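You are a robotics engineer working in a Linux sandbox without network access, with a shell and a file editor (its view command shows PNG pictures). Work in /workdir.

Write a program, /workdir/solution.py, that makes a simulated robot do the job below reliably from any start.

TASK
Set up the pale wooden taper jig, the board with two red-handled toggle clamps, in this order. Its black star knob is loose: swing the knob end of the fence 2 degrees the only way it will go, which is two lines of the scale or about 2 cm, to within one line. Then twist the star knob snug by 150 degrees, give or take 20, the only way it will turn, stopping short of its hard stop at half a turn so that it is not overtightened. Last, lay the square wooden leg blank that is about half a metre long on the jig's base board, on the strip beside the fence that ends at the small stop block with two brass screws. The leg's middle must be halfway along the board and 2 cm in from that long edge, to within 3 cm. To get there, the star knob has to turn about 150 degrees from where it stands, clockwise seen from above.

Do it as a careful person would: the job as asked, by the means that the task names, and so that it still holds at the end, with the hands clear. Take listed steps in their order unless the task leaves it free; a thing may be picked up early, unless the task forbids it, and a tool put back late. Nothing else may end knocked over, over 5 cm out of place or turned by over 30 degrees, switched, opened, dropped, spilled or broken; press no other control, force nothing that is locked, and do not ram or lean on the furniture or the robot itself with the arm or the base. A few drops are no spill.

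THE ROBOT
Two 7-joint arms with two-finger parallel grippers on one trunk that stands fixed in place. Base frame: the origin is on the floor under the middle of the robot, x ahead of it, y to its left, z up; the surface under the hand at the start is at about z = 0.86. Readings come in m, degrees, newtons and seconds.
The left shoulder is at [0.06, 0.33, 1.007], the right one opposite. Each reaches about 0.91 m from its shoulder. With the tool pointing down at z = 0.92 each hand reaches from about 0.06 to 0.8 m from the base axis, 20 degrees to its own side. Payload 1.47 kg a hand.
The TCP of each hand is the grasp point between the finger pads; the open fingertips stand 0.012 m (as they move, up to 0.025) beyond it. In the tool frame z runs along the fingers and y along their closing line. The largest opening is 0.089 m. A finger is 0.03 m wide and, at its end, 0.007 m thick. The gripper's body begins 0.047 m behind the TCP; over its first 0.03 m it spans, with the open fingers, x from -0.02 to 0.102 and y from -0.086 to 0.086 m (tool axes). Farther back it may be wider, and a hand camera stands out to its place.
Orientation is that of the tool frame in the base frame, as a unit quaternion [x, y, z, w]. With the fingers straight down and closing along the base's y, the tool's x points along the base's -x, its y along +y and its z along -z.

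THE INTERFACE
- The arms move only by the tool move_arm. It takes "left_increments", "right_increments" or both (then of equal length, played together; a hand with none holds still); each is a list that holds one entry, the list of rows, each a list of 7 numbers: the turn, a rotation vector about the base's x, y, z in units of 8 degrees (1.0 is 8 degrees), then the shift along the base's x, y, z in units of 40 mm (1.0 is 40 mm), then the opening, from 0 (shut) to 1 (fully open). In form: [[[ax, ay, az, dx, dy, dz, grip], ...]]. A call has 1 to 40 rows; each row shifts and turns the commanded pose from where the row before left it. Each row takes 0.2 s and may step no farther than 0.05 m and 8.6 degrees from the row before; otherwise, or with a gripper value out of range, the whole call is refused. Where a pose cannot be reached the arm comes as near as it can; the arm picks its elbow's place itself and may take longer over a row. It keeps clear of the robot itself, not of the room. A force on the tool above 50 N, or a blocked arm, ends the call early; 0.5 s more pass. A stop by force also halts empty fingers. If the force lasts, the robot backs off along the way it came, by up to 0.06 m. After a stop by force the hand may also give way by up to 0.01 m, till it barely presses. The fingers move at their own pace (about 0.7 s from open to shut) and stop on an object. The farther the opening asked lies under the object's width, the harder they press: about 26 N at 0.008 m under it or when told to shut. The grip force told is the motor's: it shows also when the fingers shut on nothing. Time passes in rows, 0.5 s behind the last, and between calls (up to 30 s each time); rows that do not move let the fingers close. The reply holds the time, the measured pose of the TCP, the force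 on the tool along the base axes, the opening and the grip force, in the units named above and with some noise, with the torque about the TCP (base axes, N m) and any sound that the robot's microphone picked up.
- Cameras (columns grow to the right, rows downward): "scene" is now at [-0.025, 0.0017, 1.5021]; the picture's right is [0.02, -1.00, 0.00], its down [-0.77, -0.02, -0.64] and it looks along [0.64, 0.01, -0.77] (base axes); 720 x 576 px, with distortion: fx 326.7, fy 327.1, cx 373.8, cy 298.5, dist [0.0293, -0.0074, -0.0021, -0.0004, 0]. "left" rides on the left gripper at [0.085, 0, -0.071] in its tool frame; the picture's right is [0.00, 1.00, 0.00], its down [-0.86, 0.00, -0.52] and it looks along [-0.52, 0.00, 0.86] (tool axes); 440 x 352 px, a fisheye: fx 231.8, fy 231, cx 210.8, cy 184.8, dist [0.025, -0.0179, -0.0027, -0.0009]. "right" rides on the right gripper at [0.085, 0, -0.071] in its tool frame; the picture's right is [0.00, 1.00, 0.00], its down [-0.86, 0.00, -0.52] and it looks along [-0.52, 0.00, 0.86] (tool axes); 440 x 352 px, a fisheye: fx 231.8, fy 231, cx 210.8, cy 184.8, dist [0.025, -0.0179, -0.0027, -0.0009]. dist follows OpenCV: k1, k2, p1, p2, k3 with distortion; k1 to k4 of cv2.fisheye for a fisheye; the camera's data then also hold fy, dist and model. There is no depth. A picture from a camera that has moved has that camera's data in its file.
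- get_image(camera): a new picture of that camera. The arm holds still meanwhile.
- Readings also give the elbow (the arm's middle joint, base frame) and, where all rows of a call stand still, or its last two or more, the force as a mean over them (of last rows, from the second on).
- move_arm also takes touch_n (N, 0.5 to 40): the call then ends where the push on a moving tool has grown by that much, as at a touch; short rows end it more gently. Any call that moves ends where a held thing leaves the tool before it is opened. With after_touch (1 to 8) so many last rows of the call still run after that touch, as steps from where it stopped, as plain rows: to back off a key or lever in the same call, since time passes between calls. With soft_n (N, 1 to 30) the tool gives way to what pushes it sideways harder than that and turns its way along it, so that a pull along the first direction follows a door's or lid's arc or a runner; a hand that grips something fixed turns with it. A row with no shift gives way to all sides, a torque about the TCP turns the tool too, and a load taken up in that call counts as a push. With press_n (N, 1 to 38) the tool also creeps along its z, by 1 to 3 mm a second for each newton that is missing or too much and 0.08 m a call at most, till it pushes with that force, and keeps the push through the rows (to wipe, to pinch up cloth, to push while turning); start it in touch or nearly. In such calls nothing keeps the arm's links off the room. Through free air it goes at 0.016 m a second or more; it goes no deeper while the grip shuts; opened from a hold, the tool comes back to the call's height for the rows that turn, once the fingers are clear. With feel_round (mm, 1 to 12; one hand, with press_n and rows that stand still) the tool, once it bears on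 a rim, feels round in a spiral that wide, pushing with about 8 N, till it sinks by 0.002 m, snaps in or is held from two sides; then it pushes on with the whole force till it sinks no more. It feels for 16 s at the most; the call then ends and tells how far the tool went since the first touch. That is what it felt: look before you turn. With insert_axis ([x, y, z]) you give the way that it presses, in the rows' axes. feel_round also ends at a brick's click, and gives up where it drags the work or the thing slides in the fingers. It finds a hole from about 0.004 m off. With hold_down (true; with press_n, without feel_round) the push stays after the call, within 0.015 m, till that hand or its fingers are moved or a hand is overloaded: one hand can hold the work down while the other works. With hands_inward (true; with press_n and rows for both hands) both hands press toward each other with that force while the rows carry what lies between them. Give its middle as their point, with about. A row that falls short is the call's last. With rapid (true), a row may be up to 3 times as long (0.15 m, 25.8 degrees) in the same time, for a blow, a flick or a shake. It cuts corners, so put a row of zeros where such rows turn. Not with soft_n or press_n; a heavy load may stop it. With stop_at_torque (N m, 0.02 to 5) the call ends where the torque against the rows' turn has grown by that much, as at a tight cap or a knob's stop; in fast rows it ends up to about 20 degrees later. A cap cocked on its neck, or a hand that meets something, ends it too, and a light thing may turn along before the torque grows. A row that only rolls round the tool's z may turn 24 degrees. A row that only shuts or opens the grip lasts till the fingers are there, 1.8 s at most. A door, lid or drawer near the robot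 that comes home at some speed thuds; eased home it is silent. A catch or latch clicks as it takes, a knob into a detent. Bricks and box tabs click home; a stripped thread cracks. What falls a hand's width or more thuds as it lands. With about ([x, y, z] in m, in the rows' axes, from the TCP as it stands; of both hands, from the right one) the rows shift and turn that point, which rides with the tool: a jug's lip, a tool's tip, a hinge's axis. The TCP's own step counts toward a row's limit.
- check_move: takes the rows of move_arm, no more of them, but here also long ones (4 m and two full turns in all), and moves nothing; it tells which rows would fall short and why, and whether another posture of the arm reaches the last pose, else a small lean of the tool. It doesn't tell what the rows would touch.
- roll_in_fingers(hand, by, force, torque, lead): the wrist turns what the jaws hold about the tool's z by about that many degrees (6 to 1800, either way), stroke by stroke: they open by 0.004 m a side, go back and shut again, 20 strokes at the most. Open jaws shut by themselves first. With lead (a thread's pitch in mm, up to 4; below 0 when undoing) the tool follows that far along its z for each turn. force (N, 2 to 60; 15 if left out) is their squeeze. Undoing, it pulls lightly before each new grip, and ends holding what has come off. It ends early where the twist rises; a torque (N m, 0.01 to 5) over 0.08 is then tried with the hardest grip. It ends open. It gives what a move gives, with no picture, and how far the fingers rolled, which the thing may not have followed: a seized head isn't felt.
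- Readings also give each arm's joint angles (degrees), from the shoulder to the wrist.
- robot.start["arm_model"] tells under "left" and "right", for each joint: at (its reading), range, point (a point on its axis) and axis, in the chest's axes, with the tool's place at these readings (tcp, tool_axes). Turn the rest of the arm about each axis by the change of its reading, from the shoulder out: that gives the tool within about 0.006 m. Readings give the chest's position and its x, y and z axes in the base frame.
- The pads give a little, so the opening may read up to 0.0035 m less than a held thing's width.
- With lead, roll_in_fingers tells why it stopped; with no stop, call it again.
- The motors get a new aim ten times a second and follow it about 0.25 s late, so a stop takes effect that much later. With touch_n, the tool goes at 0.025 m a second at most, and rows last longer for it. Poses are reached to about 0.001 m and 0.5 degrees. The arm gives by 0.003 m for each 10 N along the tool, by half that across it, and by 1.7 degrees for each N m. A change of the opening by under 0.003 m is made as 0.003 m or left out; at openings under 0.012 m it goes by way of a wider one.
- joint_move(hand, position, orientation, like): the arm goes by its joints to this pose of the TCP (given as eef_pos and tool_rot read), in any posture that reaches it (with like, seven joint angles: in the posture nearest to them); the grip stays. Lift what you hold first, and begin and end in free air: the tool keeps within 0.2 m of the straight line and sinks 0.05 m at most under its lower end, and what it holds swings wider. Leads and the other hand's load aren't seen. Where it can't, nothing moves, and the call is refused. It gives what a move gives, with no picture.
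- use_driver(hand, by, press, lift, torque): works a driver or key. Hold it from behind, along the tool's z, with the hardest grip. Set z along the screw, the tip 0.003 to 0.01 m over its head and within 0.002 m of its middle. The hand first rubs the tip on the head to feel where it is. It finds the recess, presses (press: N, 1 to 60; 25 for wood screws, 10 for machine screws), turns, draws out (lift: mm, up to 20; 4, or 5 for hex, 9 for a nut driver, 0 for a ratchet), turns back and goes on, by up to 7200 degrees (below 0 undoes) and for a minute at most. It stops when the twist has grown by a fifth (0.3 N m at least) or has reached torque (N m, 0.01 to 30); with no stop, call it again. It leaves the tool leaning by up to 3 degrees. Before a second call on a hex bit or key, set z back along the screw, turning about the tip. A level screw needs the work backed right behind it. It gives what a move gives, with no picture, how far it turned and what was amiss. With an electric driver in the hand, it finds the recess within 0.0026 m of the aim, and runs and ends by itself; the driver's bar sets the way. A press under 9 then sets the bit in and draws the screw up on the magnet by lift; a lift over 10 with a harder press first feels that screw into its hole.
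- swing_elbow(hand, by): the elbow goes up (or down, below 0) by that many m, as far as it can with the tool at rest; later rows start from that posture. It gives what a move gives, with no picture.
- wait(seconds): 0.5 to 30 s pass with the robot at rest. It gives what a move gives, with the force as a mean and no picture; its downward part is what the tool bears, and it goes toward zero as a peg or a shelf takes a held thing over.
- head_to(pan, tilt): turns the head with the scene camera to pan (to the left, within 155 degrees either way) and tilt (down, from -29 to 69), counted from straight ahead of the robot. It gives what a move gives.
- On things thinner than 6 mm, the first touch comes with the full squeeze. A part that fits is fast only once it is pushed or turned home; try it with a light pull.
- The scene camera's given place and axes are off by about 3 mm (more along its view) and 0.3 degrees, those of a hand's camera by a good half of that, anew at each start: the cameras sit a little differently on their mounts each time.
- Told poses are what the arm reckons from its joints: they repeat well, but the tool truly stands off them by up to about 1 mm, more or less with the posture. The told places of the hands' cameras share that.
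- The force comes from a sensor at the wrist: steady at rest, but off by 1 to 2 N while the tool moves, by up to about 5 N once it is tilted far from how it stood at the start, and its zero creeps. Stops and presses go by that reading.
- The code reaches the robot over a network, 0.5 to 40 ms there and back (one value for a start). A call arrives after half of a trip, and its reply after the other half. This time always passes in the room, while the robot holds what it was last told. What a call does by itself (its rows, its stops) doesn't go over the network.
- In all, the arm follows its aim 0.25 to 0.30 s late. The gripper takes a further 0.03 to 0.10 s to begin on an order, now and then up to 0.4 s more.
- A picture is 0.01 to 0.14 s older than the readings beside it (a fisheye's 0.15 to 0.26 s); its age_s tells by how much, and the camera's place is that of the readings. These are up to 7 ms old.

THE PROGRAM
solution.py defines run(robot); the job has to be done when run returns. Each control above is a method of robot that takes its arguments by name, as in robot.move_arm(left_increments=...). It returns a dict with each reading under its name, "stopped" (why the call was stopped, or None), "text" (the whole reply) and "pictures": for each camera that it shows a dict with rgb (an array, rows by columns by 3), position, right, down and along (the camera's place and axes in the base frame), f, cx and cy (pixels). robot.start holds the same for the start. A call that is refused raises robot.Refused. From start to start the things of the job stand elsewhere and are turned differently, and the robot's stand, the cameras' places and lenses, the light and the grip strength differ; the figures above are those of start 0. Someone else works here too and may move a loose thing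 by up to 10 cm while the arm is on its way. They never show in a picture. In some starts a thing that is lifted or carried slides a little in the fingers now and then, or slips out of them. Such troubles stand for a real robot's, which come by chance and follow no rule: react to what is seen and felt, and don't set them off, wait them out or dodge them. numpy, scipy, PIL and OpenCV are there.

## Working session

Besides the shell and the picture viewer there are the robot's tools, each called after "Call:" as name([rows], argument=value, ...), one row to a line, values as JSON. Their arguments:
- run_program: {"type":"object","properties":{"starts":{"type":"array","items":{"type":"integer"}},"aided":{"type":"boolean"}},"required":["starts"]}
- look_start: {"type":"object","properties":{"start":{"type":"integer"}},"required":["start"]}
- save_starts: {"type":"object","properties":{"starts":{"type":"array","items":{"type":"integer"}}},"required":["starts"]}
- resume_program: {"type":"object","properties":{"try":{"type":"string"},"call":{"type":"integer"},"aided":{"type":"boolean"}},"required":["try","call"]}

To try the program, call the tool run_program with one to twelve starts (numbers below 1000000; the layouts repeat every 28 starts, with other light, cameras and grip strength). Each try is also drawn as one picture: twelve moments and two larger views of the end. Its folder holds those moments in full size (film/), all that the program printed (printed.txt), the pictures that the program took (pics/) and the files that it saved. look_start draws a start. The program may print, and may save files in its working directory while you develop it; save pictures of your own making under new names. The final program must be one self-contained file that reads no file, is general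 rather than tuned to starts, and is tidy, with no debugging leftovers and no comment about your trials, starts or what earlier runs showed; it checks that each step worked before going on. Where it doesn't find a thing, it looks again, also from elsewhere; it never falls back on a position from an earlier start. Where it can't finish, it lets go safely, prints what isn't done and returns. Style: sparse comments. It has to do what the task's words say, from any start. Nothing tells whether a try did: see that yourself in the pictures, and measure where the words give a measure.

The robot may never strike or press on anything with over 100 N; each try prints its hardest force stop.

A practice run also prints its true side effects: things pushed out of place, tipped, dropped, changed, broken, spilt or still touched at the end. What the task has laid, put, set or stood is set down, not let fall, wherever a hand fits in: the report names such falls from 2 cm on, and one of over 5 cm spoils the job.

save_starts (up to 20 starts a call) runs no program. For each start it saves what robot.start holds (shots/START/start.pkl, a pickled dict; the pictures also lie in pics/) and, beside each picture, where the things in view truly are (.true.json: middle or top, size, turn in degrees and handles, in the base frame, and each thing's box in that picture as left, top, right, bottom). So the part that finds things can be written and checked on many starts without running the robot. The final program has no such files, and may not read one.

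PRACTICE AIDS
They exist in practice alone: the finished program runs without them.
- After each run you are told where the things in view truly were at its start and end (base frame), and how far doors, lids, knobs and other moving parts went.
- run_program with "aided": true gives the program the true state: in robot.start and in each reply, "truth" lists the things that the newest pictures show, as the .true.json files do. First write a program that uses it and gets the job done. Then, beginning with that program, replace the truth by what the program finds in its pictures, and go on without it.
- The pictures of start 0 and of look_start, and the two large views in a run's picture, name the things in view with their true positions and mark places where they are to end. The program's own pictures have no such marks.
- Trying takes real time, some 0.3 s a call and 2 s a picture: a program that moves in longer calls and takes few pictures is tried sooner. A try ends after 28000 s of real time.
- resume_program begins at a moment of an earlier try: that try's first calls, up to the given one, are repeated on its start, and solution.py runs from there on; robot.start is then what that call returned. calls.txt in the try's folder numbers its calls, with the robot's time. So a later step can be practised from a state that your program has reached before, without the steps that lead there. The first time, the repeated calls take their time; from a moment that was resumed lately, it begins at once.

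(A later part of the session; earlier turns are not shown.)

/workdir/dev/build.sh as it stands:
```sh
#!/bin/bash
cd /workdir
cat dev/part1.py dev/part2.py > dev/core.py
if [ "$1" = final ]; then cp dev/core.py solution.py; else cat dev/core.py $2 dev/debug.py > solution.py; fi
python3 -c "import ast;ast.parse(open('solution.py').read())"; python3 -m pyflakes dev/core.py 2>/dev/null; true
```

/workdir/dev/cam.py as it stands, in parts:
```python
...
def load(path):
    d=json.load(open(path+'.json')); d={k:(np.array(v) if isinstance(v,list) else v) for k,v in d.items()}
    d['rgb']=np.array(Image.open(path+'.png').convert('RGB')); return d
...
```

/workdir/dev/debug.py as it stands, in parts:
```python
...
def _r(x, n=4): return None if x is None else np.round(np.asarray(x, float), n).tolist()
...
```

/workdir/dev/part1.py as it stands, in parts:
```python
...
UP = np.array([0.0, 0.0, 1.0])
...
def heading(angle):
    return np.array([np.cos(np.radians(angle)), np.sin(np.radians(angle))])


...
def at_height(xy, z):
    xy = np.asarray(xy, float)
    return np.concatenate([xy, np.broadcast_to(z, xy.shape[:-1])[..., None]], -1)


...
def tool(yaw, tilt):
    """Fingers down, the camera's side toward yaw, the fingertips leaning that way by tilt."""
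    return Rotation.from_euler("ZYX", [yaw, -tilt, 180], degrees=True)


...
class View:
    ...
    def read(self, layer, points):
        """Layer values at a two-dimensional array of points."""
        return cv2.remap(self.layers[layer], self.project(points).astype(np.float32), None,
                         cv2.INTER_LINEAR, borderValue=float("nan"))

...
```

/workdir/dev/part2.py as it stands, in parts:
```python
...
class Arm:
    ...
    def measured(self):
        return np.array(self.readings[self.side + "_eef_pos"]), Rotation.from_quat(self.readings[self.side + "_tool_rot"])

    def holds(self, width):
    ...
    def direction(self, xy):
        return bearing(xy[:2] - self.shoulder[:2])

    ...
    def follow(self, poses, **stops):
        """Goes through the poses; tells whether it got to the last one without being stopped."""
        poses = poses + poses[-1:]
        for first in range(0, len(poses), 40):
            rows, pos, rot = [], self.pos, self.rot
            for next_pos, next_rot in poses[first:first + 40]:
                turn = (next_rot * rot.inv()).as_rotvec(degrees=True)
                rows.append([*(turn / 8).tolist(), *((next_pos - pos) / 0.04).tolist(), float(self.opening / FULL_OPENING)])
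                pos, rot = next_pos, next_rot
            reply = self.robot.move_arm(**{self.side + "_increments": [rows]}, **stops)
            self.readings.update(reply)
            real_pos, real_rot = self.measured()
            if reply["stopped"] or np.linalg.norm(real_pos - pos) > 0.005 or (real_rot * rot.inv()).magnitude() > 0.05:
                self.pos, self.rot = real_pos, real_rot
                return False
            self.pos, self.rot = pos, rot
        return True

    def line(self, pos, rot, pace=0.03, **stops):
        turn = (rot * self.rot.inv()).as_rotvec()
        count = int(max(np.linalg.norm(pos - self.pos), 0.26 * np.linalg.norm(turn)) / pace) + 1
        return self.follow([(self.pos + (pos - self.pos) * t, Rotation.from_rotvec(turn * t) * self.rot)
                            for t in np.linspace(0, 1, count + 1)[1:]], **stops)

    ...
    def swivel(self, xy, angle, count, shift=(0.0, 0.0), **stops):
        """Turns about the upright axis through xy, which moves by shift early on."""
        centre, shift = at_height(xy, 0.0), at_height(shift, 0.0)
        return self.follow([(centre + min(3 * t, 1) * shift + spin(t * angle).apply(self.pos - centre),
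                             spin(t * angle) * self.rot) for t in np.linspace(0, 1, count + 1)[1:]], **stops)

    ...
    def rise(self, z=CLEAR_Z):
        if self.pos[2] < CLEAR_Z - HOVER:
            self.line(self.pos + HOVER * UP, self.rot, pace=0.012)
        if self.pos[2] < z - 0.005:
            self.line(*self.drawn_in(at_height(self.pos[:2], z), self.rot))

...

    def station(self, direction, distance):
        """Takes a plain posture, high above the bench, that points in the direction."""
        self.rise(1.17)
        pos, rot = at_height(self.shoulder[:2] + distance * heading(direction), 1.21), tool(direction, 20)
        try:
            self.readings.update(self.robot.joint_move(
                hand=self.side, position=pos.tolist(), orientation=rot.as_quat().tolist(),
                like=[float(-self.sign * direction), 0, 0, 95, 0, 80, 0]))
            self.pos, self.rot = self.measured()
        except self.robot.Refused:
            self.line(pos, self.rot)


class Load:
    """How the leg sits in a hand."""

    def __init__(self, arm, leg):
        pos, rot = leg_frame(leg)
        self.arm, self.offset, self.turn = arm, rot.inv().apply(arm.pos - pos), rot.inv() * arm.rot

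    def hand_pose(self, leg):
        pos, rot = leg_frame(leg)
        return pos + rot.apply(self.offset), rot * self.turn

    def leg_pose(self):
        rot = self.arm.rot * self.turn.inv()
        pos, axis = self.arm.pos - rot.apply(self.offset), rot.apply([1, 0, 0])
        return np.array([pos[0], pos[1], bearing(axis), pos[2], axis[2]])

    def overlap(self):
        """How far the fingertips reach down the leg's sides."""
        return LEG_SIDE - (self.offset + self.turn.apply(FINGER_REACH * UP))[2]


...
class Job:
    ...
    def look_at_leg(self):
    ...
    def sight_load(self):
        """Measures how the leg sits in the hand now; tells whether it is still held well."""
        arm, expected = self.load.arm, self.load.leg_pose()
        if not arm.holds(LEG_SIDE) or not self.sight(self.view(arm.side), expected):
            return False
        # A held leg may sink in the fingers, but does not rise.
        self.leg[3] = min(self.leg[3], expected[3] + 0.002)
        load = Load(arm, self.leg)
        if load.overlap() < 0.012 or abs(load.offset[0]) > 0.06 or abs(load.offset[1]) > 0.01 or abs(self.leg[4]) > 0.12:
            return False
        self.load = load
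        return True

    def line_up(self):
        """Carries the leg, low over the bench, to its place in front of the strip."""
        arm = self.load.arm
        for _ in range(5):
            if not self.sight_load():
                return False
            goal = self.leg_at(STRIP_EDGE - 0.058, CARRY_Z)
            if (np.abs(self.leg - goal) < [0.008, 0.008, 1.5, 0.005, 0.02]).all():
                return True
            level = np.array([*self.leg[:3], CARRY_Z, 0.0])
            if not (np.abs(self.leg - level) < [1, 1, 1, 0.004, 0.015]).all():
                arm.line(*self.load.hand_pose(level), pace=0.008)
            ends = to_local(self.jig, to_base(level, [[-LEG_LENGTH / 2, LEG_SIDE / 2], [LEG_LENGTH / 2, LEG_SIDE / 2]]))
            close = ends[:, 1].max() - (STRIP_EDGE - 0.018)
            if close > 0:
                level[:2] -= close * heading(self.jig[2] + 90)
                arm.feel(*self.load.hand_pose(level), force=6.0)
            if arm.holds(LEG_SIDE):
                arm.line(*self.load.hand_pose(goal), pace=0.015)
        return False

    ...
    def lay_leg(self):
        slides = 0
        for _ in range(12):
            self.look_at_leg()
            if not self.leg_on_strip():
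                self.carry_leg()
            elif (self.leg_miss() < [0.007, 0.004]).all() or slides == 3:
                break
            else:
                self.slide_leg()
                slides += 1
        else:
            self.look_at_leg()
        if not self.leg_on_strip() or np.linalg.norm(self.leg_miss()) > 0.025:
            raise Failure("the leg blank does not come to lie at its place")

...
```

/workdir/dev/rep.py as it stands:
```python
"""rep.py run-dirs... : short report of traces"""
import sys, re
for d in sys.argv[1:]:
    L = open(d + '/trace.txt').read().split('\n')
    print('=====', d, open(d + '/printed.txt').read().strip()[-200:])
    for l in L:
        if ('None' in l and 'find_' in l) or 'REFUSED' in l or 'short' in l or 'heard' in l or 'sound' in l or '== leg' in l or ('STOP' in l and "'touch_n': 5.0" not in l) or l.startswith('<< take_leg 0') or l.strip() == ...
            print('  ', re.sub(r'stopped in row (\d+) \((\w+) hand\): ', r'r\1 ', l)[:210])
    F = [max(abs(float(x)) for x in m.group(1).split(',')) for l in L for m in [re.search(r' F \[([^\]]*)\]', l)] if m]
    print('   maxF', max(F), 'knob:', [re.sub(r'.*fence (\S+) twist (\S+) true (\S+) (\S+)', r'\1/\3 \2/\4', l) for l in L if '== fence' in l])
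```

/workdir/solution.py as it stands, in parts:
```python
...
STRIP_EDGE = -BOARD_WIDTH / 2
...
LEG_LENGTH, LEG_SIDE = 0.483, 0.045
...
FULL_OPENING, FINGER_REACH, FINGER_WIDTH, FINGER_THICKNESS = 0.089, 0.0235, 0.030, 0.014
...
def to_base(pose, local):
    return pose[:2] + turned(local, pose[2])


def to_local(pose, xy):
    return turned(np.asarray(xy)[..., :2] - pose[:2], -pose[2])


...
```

```bash
cd /workdir && grep -n -B9 -A2 'load False' runs/015_start1007/trace.txt | cut -c1-170 | head -60; grep -n -B4 'load False' runs/015_start1002/trace.txt | cut -c1-170; grep -n -B10 -A8 REFUSED runs/015_start530/trace.txt | cut -c1-170
```

```text
130-<< take_leg 1.0
131-78 move_arm l t 127.1 [0.3952, 0.2497, 0.9267] F [-0.7, -0.3, 3.7] w 0.0448 [44, -29, -37, 148, -3, 53, -78]   
132->> bring_in
133->> line_up
134->> sight_load
135-79 pic left
136-80 pic scene
137-    find_legs [0.3948, 0.2476, -89.9161, 0.8612, -0.0018] ERR [-0.2, 0.6] yaw 0.1 z 0.7 n 1 sup 1.00 [1 1 1 1]
138-    find_jig [0.672, 0.1367, -70.1031, 0.86, -0.0] ERR [2.0, -2.3] yaw -0.1 z -0.0
139:   == load False [-2.1, 0.0, 33.2] 0.0345
140-<< line_up 0.0
141-<< bring_in 
142->> set_down
143-81 move_arm l t 128.3 [0.3953, 0.2497, 0.9267] F [-0.9, 0.2, 0.7] w 0.0448 [44, -29, -37, 148, -3, 53, -78] {'touch_n': 5.0} STOP stopped in row 2 (left hand): the fo
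144->> sight_load
145-82 pic left
146-83 pic scene
147-    find_legs [0.3947, 0.2478, -89.9026, 0.8612, -0.0015] ERR [-0.3, 0.8] yaw 0.1 z 0.7 n 1 sup 1.00 [1 1 1 1]
148-    find_jig [0.6722, 0.1359, -70.0796, 0.86, -0.0] ERR [2.2, -3.1] yaw -0.1 z -0.0
149:   == load False [-2.1, 0.0, 33.2] 0.0345
150-84 move_arm l t 130.1 [0.3944, 0.2495, 0.9266] F [0.0, -0.3, 0.0] w 0.0496 [44, -30, -37, 148, -3, 53, -78]   
151-85 move_arm l t 131.8 [0.3937, 0.2486, 0.982] F [0.2, 0.3, 0.0] w 0.0496 [43, -33, -33, 142, -3, 63, -75]   
--
172-<< take_leg 1.0
173-96 move_arm l t 151.5 [0.3938, 0.2488, 0.9249] F [-0.1, -0.4, -5.2] w 0.0448 [43, -29, -36, 148, -2, 53, -78]   
174->> bring_in
175->> line_up
176->> sight_load
177-97 pic left
178-98 pic scene
179-    find_legs [0.3929, 0.2478, -89.6687, 0.8624, -0.0004] ERR [-1.1, 0.8] yaw 0.3 z 0.9 n 1 sup 1.00 [1 1 1 1]
180-    find_jig [0.6733, 0.1371, -70.0051, 0.86, -0.0] ERR [3.3, -1.9] yaw -0.0 z -0.0
181:   == load False [-2.0, 0.0, 33.0] 0.0347
182-<< line_up 0.0
183-<< bring_in 
184->> set_down
185-99 move_arm l t 152.9 [0.3943, 0.2482, 0.9237] F [0.3, -0.2, -5.4] w 0.0448 [43, -28, -36, 148, -2, 52, -78] {'touch_n': 5.0} STOP stopped in row 3 (left hand): the f
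186->> sight_load
187-100 pic left
188-101 pic scene
189-    find_legs [0.3935, 0.2473, -89.6711, 0.8609, -0.0033] ERR [-0.5, 0.3] yaw 0.3 z 0.4 n 1 sup 1.00 [1 1 1 1]
190-    find_jig [0.6719, 0.1358, -70.011, 0.86, -0.0] ERR [1.9, -3.2] yaw -0.0 z -0.0
191:   == load False [-2.0, 0.0, 33.0] 0.0347
192-102 move_arm l t 154.4 [0.3937, 0.248, 0.9238] F [0.3, 0.3, -0.1] w 0.0496 [43, -29, -36, 148, -2, 53, -78]   
193-103 move_arm l t 156.2 [0.3936, 0.2485, 0.979] F [0.0, -0.1, -0.2] w 0.0496 [42, -32, -33, 142, -2, 62, -76]   
135-79 pic right
136-80 pic scene
137-    find_legs [0.4979, 0.167, -90.4546, 0.8677, -0.001] ERR [-2.1, 0.0] yaw -0.5 z 2.2 n 1 sup 0.99 [1 1 1 1]
138-    find_jig [0.7432, 0.0405, -93.8915, 0.86, 0.0] ERR [1.2, 2.5] yaw 0.1 z 0.0
139:   == load False [1.9, -0.0, 32.6] 0.0351
--
145-82 pic right
146-83 pic scene
147-    find_legs [0.4978, 0.1675, -90.4569, 0.8628, 0.0025] ERR [-2.2, 0.5] yaw -0.5 z 2.3 n 1 sup 1.00 [1 1 1 1]
148-    find_jig [0.7434, 0.0404, -93.9019, 0.86, 0.0] ERR [1.4, 2.4] yaw 0.1 z 0.0
149:   == load False [1.9, -0.0, 32.6] 0.0351
103-63 pic right
104-    find_jig [0.7835, 0.0829, -90.0016, 0.86, -0.0] ERR [0.5, 2.9] yaw -0.0 z -0.0
105-    find_knob [0.7439, -0.1646, 10.0886, 0.932, -0.0] ERR [1.9, 2.4]
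106-   == fence 1.93 twist 149.9 true 2.0 149.7
107->> look_at_leg
108-64 move_arm r t 99.7 [0.7115, -0.162, 1.1699] F [0.4, -0.1, -0.1] w 0.0888 [20, 16, -4, 76, -9, 56, 20]   
109-65 joint_move r t 102.1 [0.275, -0.7807, 1.2104] F [0.4, -0.2, 0.1] w 0.0888 [-61, -8, -3, 92, -1, 76, 0]   
110-66 head_to r t 103.1 [0.2754, -0.7817, 1.2101] F [0.5, -0.2, 0.0] w 0.0888 [-61, -8, -3, 92, -1, 76, 0]   
111-67 pic scene
112-    find_legs [0.4521, 0.1505, 90.3858, 0.8632, 0.0111] ERR [1.1, -1.5] yaw 0.4 z 3.7 n 3 sup 1.00 [1 1 1 1]
113:68 joint_move REFUSED it found no way there; nothing moved
114-69 move_arm l t 109.5 [0.4691, 0.141, 1.2099] F [-0.1, 0.0, 0.2] w 0.0888 [-93, -47, 71, 64, 30, 118, 78]   
115-70 move_arm l t 112.8 [0.4194, 0.1495, 1.1132] F [0.0, -0.1, -1.1] w 0.0888 [-30, -57, 43, 135, 36, 60, -1]   
116-71 pic left
117-72 pic scene
118-    find_legs [0.453, 0.1527, -89.7822, 0.8582, -0.008] ERR [2.0, 0.7] yaw 0.2 z -1.3 n 1 sup 1.00 [1 1 1 1]
119-    find_jig [0.7856, 0.0836, -89.8056, 0.86, -0.0] ERR [2.6, 3.6] yaw 0.2 z -0.0
120-   == leg local [-70.2, -215.4] z 0.8582 yaw 0.0 grip ['left', 0, 15]
121->> carry_leg
```

```bash
cd /workdir && sed -n 120,131p runs/015_start1007/trace.txt | cut -c1-170; python3 - <<'E'
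p2 = open('dev/part2.py').read()
old = p2[p2.index('    def station(self'):p2.index('class Load:')]
new = '''    def station(self, direction, distance):
        """Takes a plain posture, high above the bench, that points in the direction."""
        self.rise(1.17)
        start = self.direction(self.pos)
        near, goal = (at_height(self.shoulder[:2] + distance * heading(angle), 1.21) for angle in (start, direction))
        for lift in (0.0, 0.02, 0.04):
            try:
                self.readings.update(self.robot.joint_move(
                    hand=self.side, position=(goal + lift * UP).tolist(), orientation=tool(direction, 20).as_quat().tolist(),
                    like=[float(-self.sign * direction), 0, 0, 95, 0, 80, 0]))
            except self.robot.Refused:
                continue
            self.pos, self.rot = self.measured()
            return
        self.line(near, self.rot)
        self.swivel(self.shoulder[:2], direction - start, 39)


'''
p2 = p2.replace(old, new)
p2 = p2.replace("        for _ in range(12):\n            self.look_at_leg()", "        for _ in range(20):\n            self.look_at_leg()")
open('dev/part2.py', 'w').write(p2)
E
cat > dev/fake2.py <<'E'


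# ======== faked refusals (development only) ========
class _Refuser:
    def __init__(s, r): s._r = r; s.n = 0
    def __getattr__(s, name): return getattr(s._r, name)
    def joint_move(s, **k):
        s.n += 1
        if s.n % 4: raise s._r.Refused('faked')
        return s._r.joint_move(**k)
_oi = Job.__init__
def _init(s, robot): _oi(s, _Refuser(robot))
Job.__init__ = _init
E
dev/build.sh debug dev/fake2.py
```

```text
>> carry_leg
>> take_leg
72 move_arm l t 115.5 [0.3987, 0.2495, 1.0394] F [-0.5, 0.4, 0.4] w 0.0739 [45, -34, -32, 133, -3, 72, -73]   
73 move_arm l t 119.6 [0.3986, 0.2494, 0.9561] F [0.1, 0.0, 0.2] w 0.0739 [44, -31, -36, 144, -3, 58, -76] {'touch_n': 4.0}  
74 pic left
75 pic scene
    find_legs [0.3946, 0.2474, -89.979, 0.8614, -0.0031] ERR [-0.4, 0.4] yaw 0.0 z 1.9 n 1 sup 1.00 [1 1 1 1]
    find_jig [0.6715, 0.1387, -70.0764, 0.86, -0.0] ERR [1.5, -0.3] yaw -0.1 z -0.0
76 move_arm l t 123.4 [0.3952, 0.2496, 0.8937] F [0.3, 0.0, 0.2] w 0.0739 [46, -26, -40, 151, -2, 46, -80] {'touch_n': 4.0}  
77 move_arm l t 124.9 [0.3949, 0.2493, 0.8937] F [0.7, -0.3, 0.2] w 0.0448 [46, -26, -40, 151, -2, 47, -80]   
<< take_leg 1.0
78 move_arm l t 127.1 [0.3952, 0.2497, 0.9267] F [-0.7, -0.3, 3.7] w 0.0448 [44, -29, -37, 148, -3, 53, -78]   
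```

Call:
run_program(starts=[530,1011], aided=true)

```text
start 530: the program ran to its end; ended at 230 s after 135 calls; force stops 0; side effects: none; picture: runs/016_start530/film.png
truly, at the start (base frame, m): jig fence middle [0.76, 0.077, 0.897], turned to 0.0 degrees (shut 0.0, open 5.0); star knob middle [0.76, -0.168, 0.934], turned to -0.0 degrees (shut 180.0, open 0.0); footboard leg middle [0.451, 0.152, 0.882], turned -90.0 degrees; taper jig middle [0.783, 0.08, 0.884], turned -90.0 degrees; left toggle arm middle [0.738, 0.21, 0.965], turned to 87.2 degrees (shut -1.0, open 92.0)
truly, at the end (base frame, m): jig fence middle [0.751, 0.077, 0.897], turned to 2.0 degrees (shut 0.0, open 5.0); star knob middle [0.742, -0.167, 0.934], turned to 150.2 degrees (shut 180.0, open 0.0); footboard leg middle [0.687, 0.085, 0.9], turned -92.0 degrees; taper jig middle [0.782, 0.08, 0.884], turned -90.0 degrees
truly, parts that move: jig fence turns from 0 (shut) to 5 (open) degrees: 0 at the start, 0 to 2.4 on the way, 2 at the end; star knob turns from 180 (shut) to 0 (open) degrees: -0 at the start, -0 to 150.2 on the way, 150.2 at the end; left toggle arm turns from -1 (shut) to 92 (open) degrees: 87.2 at the start, 87.2 to 87.2 on the way, 87.2 at the end; right toggle arm turns from -1 (shut) to 92 (open) degrees: 87.2 at the start, 87.2 to 87.2 on the way, 87.2 at the end; right toggle clamp turns from -3 (shut) to 62 (open) degrees: 62 at the start, 62 to 62 on the way, 62 at the end; left toggle clamp turns from -3 (shut) to 62 (open) degrees: 62 at the start, 62 to 62 on the way, 62 at the end; inner rail clamp crank turns from 1800 (shut) to -2925 (open) degrees: -900 at the start, -900 to -900 on the way, -900 at the end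; inner rail clamp jaw slides from 16 (shut) to -26 (open) mm: -8 at the start, -8 to -8 on the way, -8 at the end
Done: fence swung 2.1 degrees, knob twisted 150 degrees, leg -3 mm off halfway and 23 mm in from the edge.

start 1011: the program ran to its end; ended at 189 s after 108 calls; force stops 0; side effects: none; picture: runs/016_start1011/film.png
truly, at the start (base frame, m): jig fence middle [0.56, 0.077, 0.897], turned to 0.0 degrees (shut 0.0, open 5.0); star knob middle [0.56, -0.168, 0.934], turned to -0.0 degrees (shut 180.0, open 0.0); footboard leg middle [0.328, 0.19, 0.882], turned -90.0 degrees; taper jig middle [0.583, 0.08, 0.884], turned -90.0 degrees; right toggle arm middle [0.538, -0.04, 0.965], turned to 87.2 degrees (shut -1.0, open 92.0); left toggle arm middle [0.538, 0.21, 0.965], turned to 87.2 degrees (shut -1.0, open 92.0); inner rail clamp crank middle [0.523, -0.352, 0.937], turned to -900.0 degrees (shut 1800.0, open -2925.0); right toggle clamp middle [0.611, -0.04, 0.953], turned to 62.0 degrees (shut -3.0, open 62.0); left toggle clamp middle [0.611, 0.21, 0.953], turned to 62.0 degrees (shut -3.0, open 62.0); inner rail clamp jaw middle [0.625, -0.35, 0.923], slid to -0.008 (shut 0.016, open -0.026); cotton rag middle [0.322, -0.471, 0.861], its own corners [[0.178, -0.345, 0.861], [0.193, -0.604, 0.862], [0.456, -0.593, 0.861], [0.441, -0.334, 0.862]], 100% lying open
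truly, at the end (base frame, m): jig fence middle [0.551, 0.077, 0.897], turned to 2.1 degrees (shut 0.0, open 5.0); star knob middle [0.543, -0.168, 0.934], turned to 150.4 degrees (shut 180.0, open 0.0); footboard leg middle [0.487, 0.085, 0.9], turned -92.0 degrees; taper jig middle [0.583, 0.08, 0.884], turned -90.0 degrees; outer rail clamp crank middle [0.523, -0.566, 0.943], turned to -900.0 degrees (shut 1800.0, open -2925.0)
truly, parts that move: jig fence turns from 0 (shut) to 5 (open) degrees: 0 at the start, 0 to 2.1 on the way, 2.1 at the end; star knob turns from 180 (shut) to 0 (open) degrees: -0 at the start, -0 to 150.4 on the way, 150.4 at the end; right toggle arm turns from -1 (shut) to 92 (open) degrees: 87.2 at the start, 87.2 to 87.2 on the way, 87.2 at the end; left toggle arm turns from -1 (shut) to 92 (open) degrees: 87.2 at the start, 87.2 to 87.2 on the way, 87.2 at the end; inner rail clamp crank turns from 1800 (shut) to -2925 (open) degrees: -900 at the start, -900 to -900 on the way, -900 at the end; right toggle clamp turns from -3 (shut) to 62 (open) degrees: 62 at the start, 62 to 62 on the way, 62 at the end; left toggle clamp turns from -3 (shut) to 62 (open) degrees: 62 at the start, 62 to 62 on the way, 62 at the end; inner rail clamp jaw slides from 16 (shut) to -26 (open) mm: -8 at the start, -8 to -8 on the way, -8 at the end
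Done: fence swung 2.0 degrees, knob twisted 150 degrees, leg -7 mm off halfway and 22 mm in from the edge.
```

```bash
cd /workdir && python3 dev/rep.py runs/016* | grep -v maxF; head -24 runs/016_start530/trace.txt | cut -c1-150;  grep -A22 -m1 look_at_leg runs/016_start530/trace.txt | cut -c1-150
```

```text
===== runs/016_start1011 Done: fence swung 2.0 degrees, knob twisted 150 degrees, leg -7 mm off halfway and 22 mm in from the edge.
   >> search_jig
      == leg local [-109.2, -138.6] z 0.8608 yaw -0.1 grip ['right', 180, 15]
      == leg local [-6.7, 12.9] z 0.8811 yaw -2.0 grip ['right', 180, 15]
      == leg local [-6.9, 21.7] z 0.8807 yaw -2.3 grip ['right', 180, 15]
===== runs/016_start530 Done: fence swung 2.1 degrees, knob twisted 150 degrees, leg -3 mm off halfway and 23 mm in from the edge.
   >> search_jig
      == leg local [-70.4, -215.9] z 0.8587 yaw 0.2 grip ['left', 0, 15]
      == leg local [-3.2, 12.2] z 0.8773 yaw -2.2 grip ['left', 0, 15]
      == leg local [-4.3, 24.0] z 0.8772 yaw -2.1 grip ['left', 0, 15]
      == leg local [-3.1, 23.2] z 0.8776 yaw -1.7 grip ['left', 0, 15]
1 move_arm l t 0.9 [0.3564, 0.1619, 1.1699] F [0.1, 0.0, -0.2] w 0.0888 [60, -25, -22, 105, -9, 98, -141]   
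2 move_arm l t 2.9 [0.4949, 0.0833, 1.21] F [0.2, -0.2, 0.0] w 0.0888 [52, 16, -31, 58, 9, 109, -156]   
3 move_arm l t 12.2 [0.1078, 0.828, 1.2102] F [-0.2, 0.1, 0.1] w 0.0888 [-42, 25, -69, 57, 25, 112, -164]   
4 joint_move r t 15.6 [0.3428, -0.7426, 1.2102] F [0.3, 0.1, -0.1] w 0.0888 [-54, -8, -1, 92, 0, 76, 0]   
>> search_jig
5 head_to r t 16.6 [0.3433, -0.7423, 1.2102] F [0.3, 0.1, 0.2] w 0.0888 [-54, -8, -1, 92, 0, 76, 0]   
6 pic scene
    find_jig [0.7921, 0.075, -90.078, 0.86, -0.0] ERR [9.1, -5.0] yaw -0.1 z -0.0
7 head_to r t 17.9 [0.3433, -0.7423, 1.2102] F [0.1, 0.1, 0.0] w 0.0888 [-54, -8, -1, 92, 0, 76, 0]   
<< search_jig 
>> look_at_knob
8 move_arm r t 19.0 [0.315, -0.7008, 1.2099] F [0.1, 0.3, -0.1] w 0.0888 [-54, -18, -1, 101, 0, 76, 0]   
9 move_arm r t 27.5 [0.499, -0.2324, 1.2097] F [0.4, -0.3, -0.1] w 0.0888 [-24, -21, 28, 101, 13, 78, -10]   
10 move_arm r t 30.3 [0.7361, -0.1723, 1.0434] F [0.0, -0.1, 0.2] w 0.0888 [-14, 24, 35, 89, -34, 42, 35]   
11 pic right
    find_jig [0.7833, 0.0821, -90.1316, 0.86, -0.0] ERR [0.3, 2.1] yaw -0.1 z -0.0
    find_knob [0.7611, -0.1652, 17.6442, 0.932, 0.0] ERR [1.1, 2.8]
   == fence -0.16 twist 0.0 true 0.0 -0.0
>> take_knob
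12 move_arm r t 31.9 [0.7579, -0.1632, 1.0401] F [0.1, -0.3, 0.1] w 0.064 [2, 42, 29, 54, -33, 73, 46]   
13 move_arm r t 34.2 [0.7578, -0.1636, 1.0017] F [0.3, 0.1, 0.1] w 0.064 [0, 41, 28, 62, -34, 67, 48] {'touch_n': 4.0}  
14 pic right
    find_knob [0.7623, -0.1659, 18.6976, 0.932, 0.0] ERR [2.3, 2.1]
15 move_arm r t 36.8 [0.7588, -0.1659, 1.0023] F [0.2, -0.1, -0.2] w 0.064 [-16, 45, 47, 65, -27, 62, -12]   
>> look_at_leg
79 move_arm r t 132.5 [0.7111, -0.1613, 1.1702] F [0.5, -0.2, -0.2] w 0.0888 [-8, 19, 33, 75, -25, 59, 28]   
80 joint_move r t 135.0 [0.2759, -0.7818, 1.2092] F [0.5, -0.4, -0.2] w 0.0888 [-62, -8, -2, 92, 0, 76, 0]   
81 head_to r t 136.0 [0.2758, -0.7818, 1.2093] F [0.2, -0.3, -0.2] w 0.0888 [-62, -8, -2, 92, 0, 76, 0]   
82 pic scene
    find_legs [0.4531, 0.1497, 90.4727, 0.8628, 0.0126] ERR [2.1, -2.3] yaw 0.5 z 3.3 n 4 sup 1.00 [1 1 1 1]
83 move_arm l t 137.6 [0.1029, 0.7781, 1.2102] F [-0.3, -0.2, 0.1] w 0.0888 [-15, 6, -76, 74, 7, 105, -155]   
84 move_arm l t 146.1 [0.469, 0.143, 1.21] F [0.0, 0.1, -0.4] w 0.0888 [39, 2, -15, 74, 0, 104, -151]   
85 move_arm l t 153.0 [0.4198, 0.1507, 1.116] F [0.0, -0.2, -1.6] w 0.0888 [1, -41, 26, 136, 4, 52, 24]   
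86 pic left
87 pic scene
    find_legs [0.4531, 0.1533, -89.8744, 0.8587, -0.0055] ERR [2.1, 1.3] yaw 0.1 z -0.8 n 1 sup 1.00 [1 1 1 1]
    find_jig [0.786, 0.0827, -90.0327, 0.86, -0.0] ERR [4.0, 2.7] yaw -0.0 z -0.0
   == leg local [-70.4, -215.9] z 0.8587 yaw 0.2 grip ['left', 0, 15]
>> carry_leg
>> take_leg
88 move_arm l t 156.8 [0.4518, 0.1564, 1.0418] F [0.0, -0.2, -0.3] w 0.0739 [28, -14, -11, 121, 13, 68, -76]   
89 move_arm l t 160.9 [0.452, 0.1567, 0.9564] F [0.2, 0.0, -0.5] w 0.0739 [29, -10, -11, 132, 15, 55, -80] {'touch_n': 4.0}  
90 pic left
91 pic scene
    find_legs [0.4525, 0.1513, -89.9715, 0.8591, -0.0046] ERR [1.5, -0.7] yaw 0.0 z -0.4 n 1 sup 1.00 [1 1 1 1]
    find_jig [0.7843, 0.0777, -90.1723, 0.86, -0.0] ERR [2.3, -2.3] yaw -0.2 z -0.0
92 move_arm l t 164.5 [0.4518, 0.1568, 0.8956] F [0.0, 0.1, -0.1] w 0.0739 [29, -5, -11, 137, 19, 45, -85] {'touch_n': 4.0}  
```

```bash
cd /workdir && dev/build.sh final; awk 'length > 120 {print FILENAME": "FNR": "length}' dev/part1.py dev/part2.py; python3 -m pyflakes solution.py 2>&1 | head -3; grep -n '#' solution.py; grep -n 'open(\|truth\|pickle\|import' solution.py
```

```text
dev/part2.py: 24: 122
dev/part2.py: 51: 124
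dev/part2.py: 101: 125
dev/part2.py: 442: 121
python3.13: No module named pyflakes
37:# ---------------------------------------------------------------- geometry
87:# ---------------------------------------------------------------- vision
264:    # A step counts for less where the colour has already fallen farther in, as at a gap's far side.
283:    # Each camera may sit a little off its given place, which shifts all that it sees alike.
397:# ---------------------------------------------------------------- arms
516:# ---------------------------------------------------------------- the job
528:    # ---- looking
587:    # ---- fence and knob
636:        # The camera's mounting error turns with the hand, so two sightings cancel it.
676:            # While the knob is loose the fence creeps with each stroke, so the hand steers against that.
696:    # ---- leg
755:            # A leg on the strip hides the board's near edge, but not its ends.
823:        # A held leg may sink in the fingers, but does not rise.
925:    # ---- start and end
7:from collections import namedtuple
9:import cv2
10:import numpy as np
11:from scipy.linalg import block_diag
12:from scipy.spatial.transform import Rotation
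```

```bash
cd /workdir && python3 - <<'E'
p2 = open('dev/part2.py').read()
def sub(a, b):
    global p2
    assert p2.count(a) == 1, a
    p2 = p2.replace(a, b)
sub('''        return np.array(self.readings[self.side + "_eef_pos"]), Rotation.from_quat(self.readings[self.side + "_tool_rot"])
''', '''        pos, rot = (self.readings[self.side + name] for name in ("_eef_pos", "_tool_rot"))
        return np.array(pos), Rotation.from_quat(rot)
''')
sub('''                rows.append([*(turn / 8).tolist(), *((next_pos - pos) / 0.04).tolist(), float(self.opening / FULL_OPENING)])
''', '''                rows.append(np.r_[turn / 8, (next_pos - pos) / 0.04, self.opening / FULL_OPENING].tolist())
''')
sub('''                    hand=self.side, position=(goal + lift * UP).tolist(), orientation=tool(direction, 20).as_quat().tolist(),
                    like=[float(-self.sign * direction), 0, 0, 95, 0, 80, 0]))
''', '''                    hand=self.side, position=(goal + lift * UP).tolist(),
                    orientation=tool(direction, 20).as_quat().tolist(),
                    like=[float(-self.sign * direction), 0, 0, 95, 0, 80, 0]))
''')
sub('''            ends = to_local(self.jig, to_base(level, [[-LEG_LENGTH / 2, LEG_SIDE / 2], [LEG_LENGTH / 2, LEG_SIDE / 2]]))
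            close = ends[:, 1].max() - (STRIP_EDGE - 0.018)
''', '''            corners = to_base(level, [[end * LEG_LENGTH / 2, LEG_SIDE / 2] for end in (-1, 1)])
            close = to_local(self.jig, corners)[:, 1].max() - (STRIP_EDGE - 0.018)
''')
sub('''        if load.overlap() < 0.012 or abs(load.offset[0]) > 0.06 or abs(load.offset[1]) > 0.01 or abs(self.leg[4]) > 0.12:
''', '''        if load.overlap() < 0.012 or (np.abs(load.offset[:2]) > [0.06, 0.01]).any() or abs(self.leg[4]) > 0.12:
''')
open('dev/part2.py', 'w').write(p2)
E
dev/build.sh final; awk 'length > 120 {print FILENAME": "FNR": "length}' solution.py; md5sum solution.py; python3 -c "print([(s, s%28) for s in range(2016,2028)])"
```

```text
cecb82aadd05973a3628d665f9ced3fb  solution.py
[(2016, 0), (2017, 1), (2018, 2), (2019, 3), (2020, 4), (2021, 5), (2022, 6), (2023, 7), (2024, 8), (2025, 9), (2026, 10), (2027, 11)]
```

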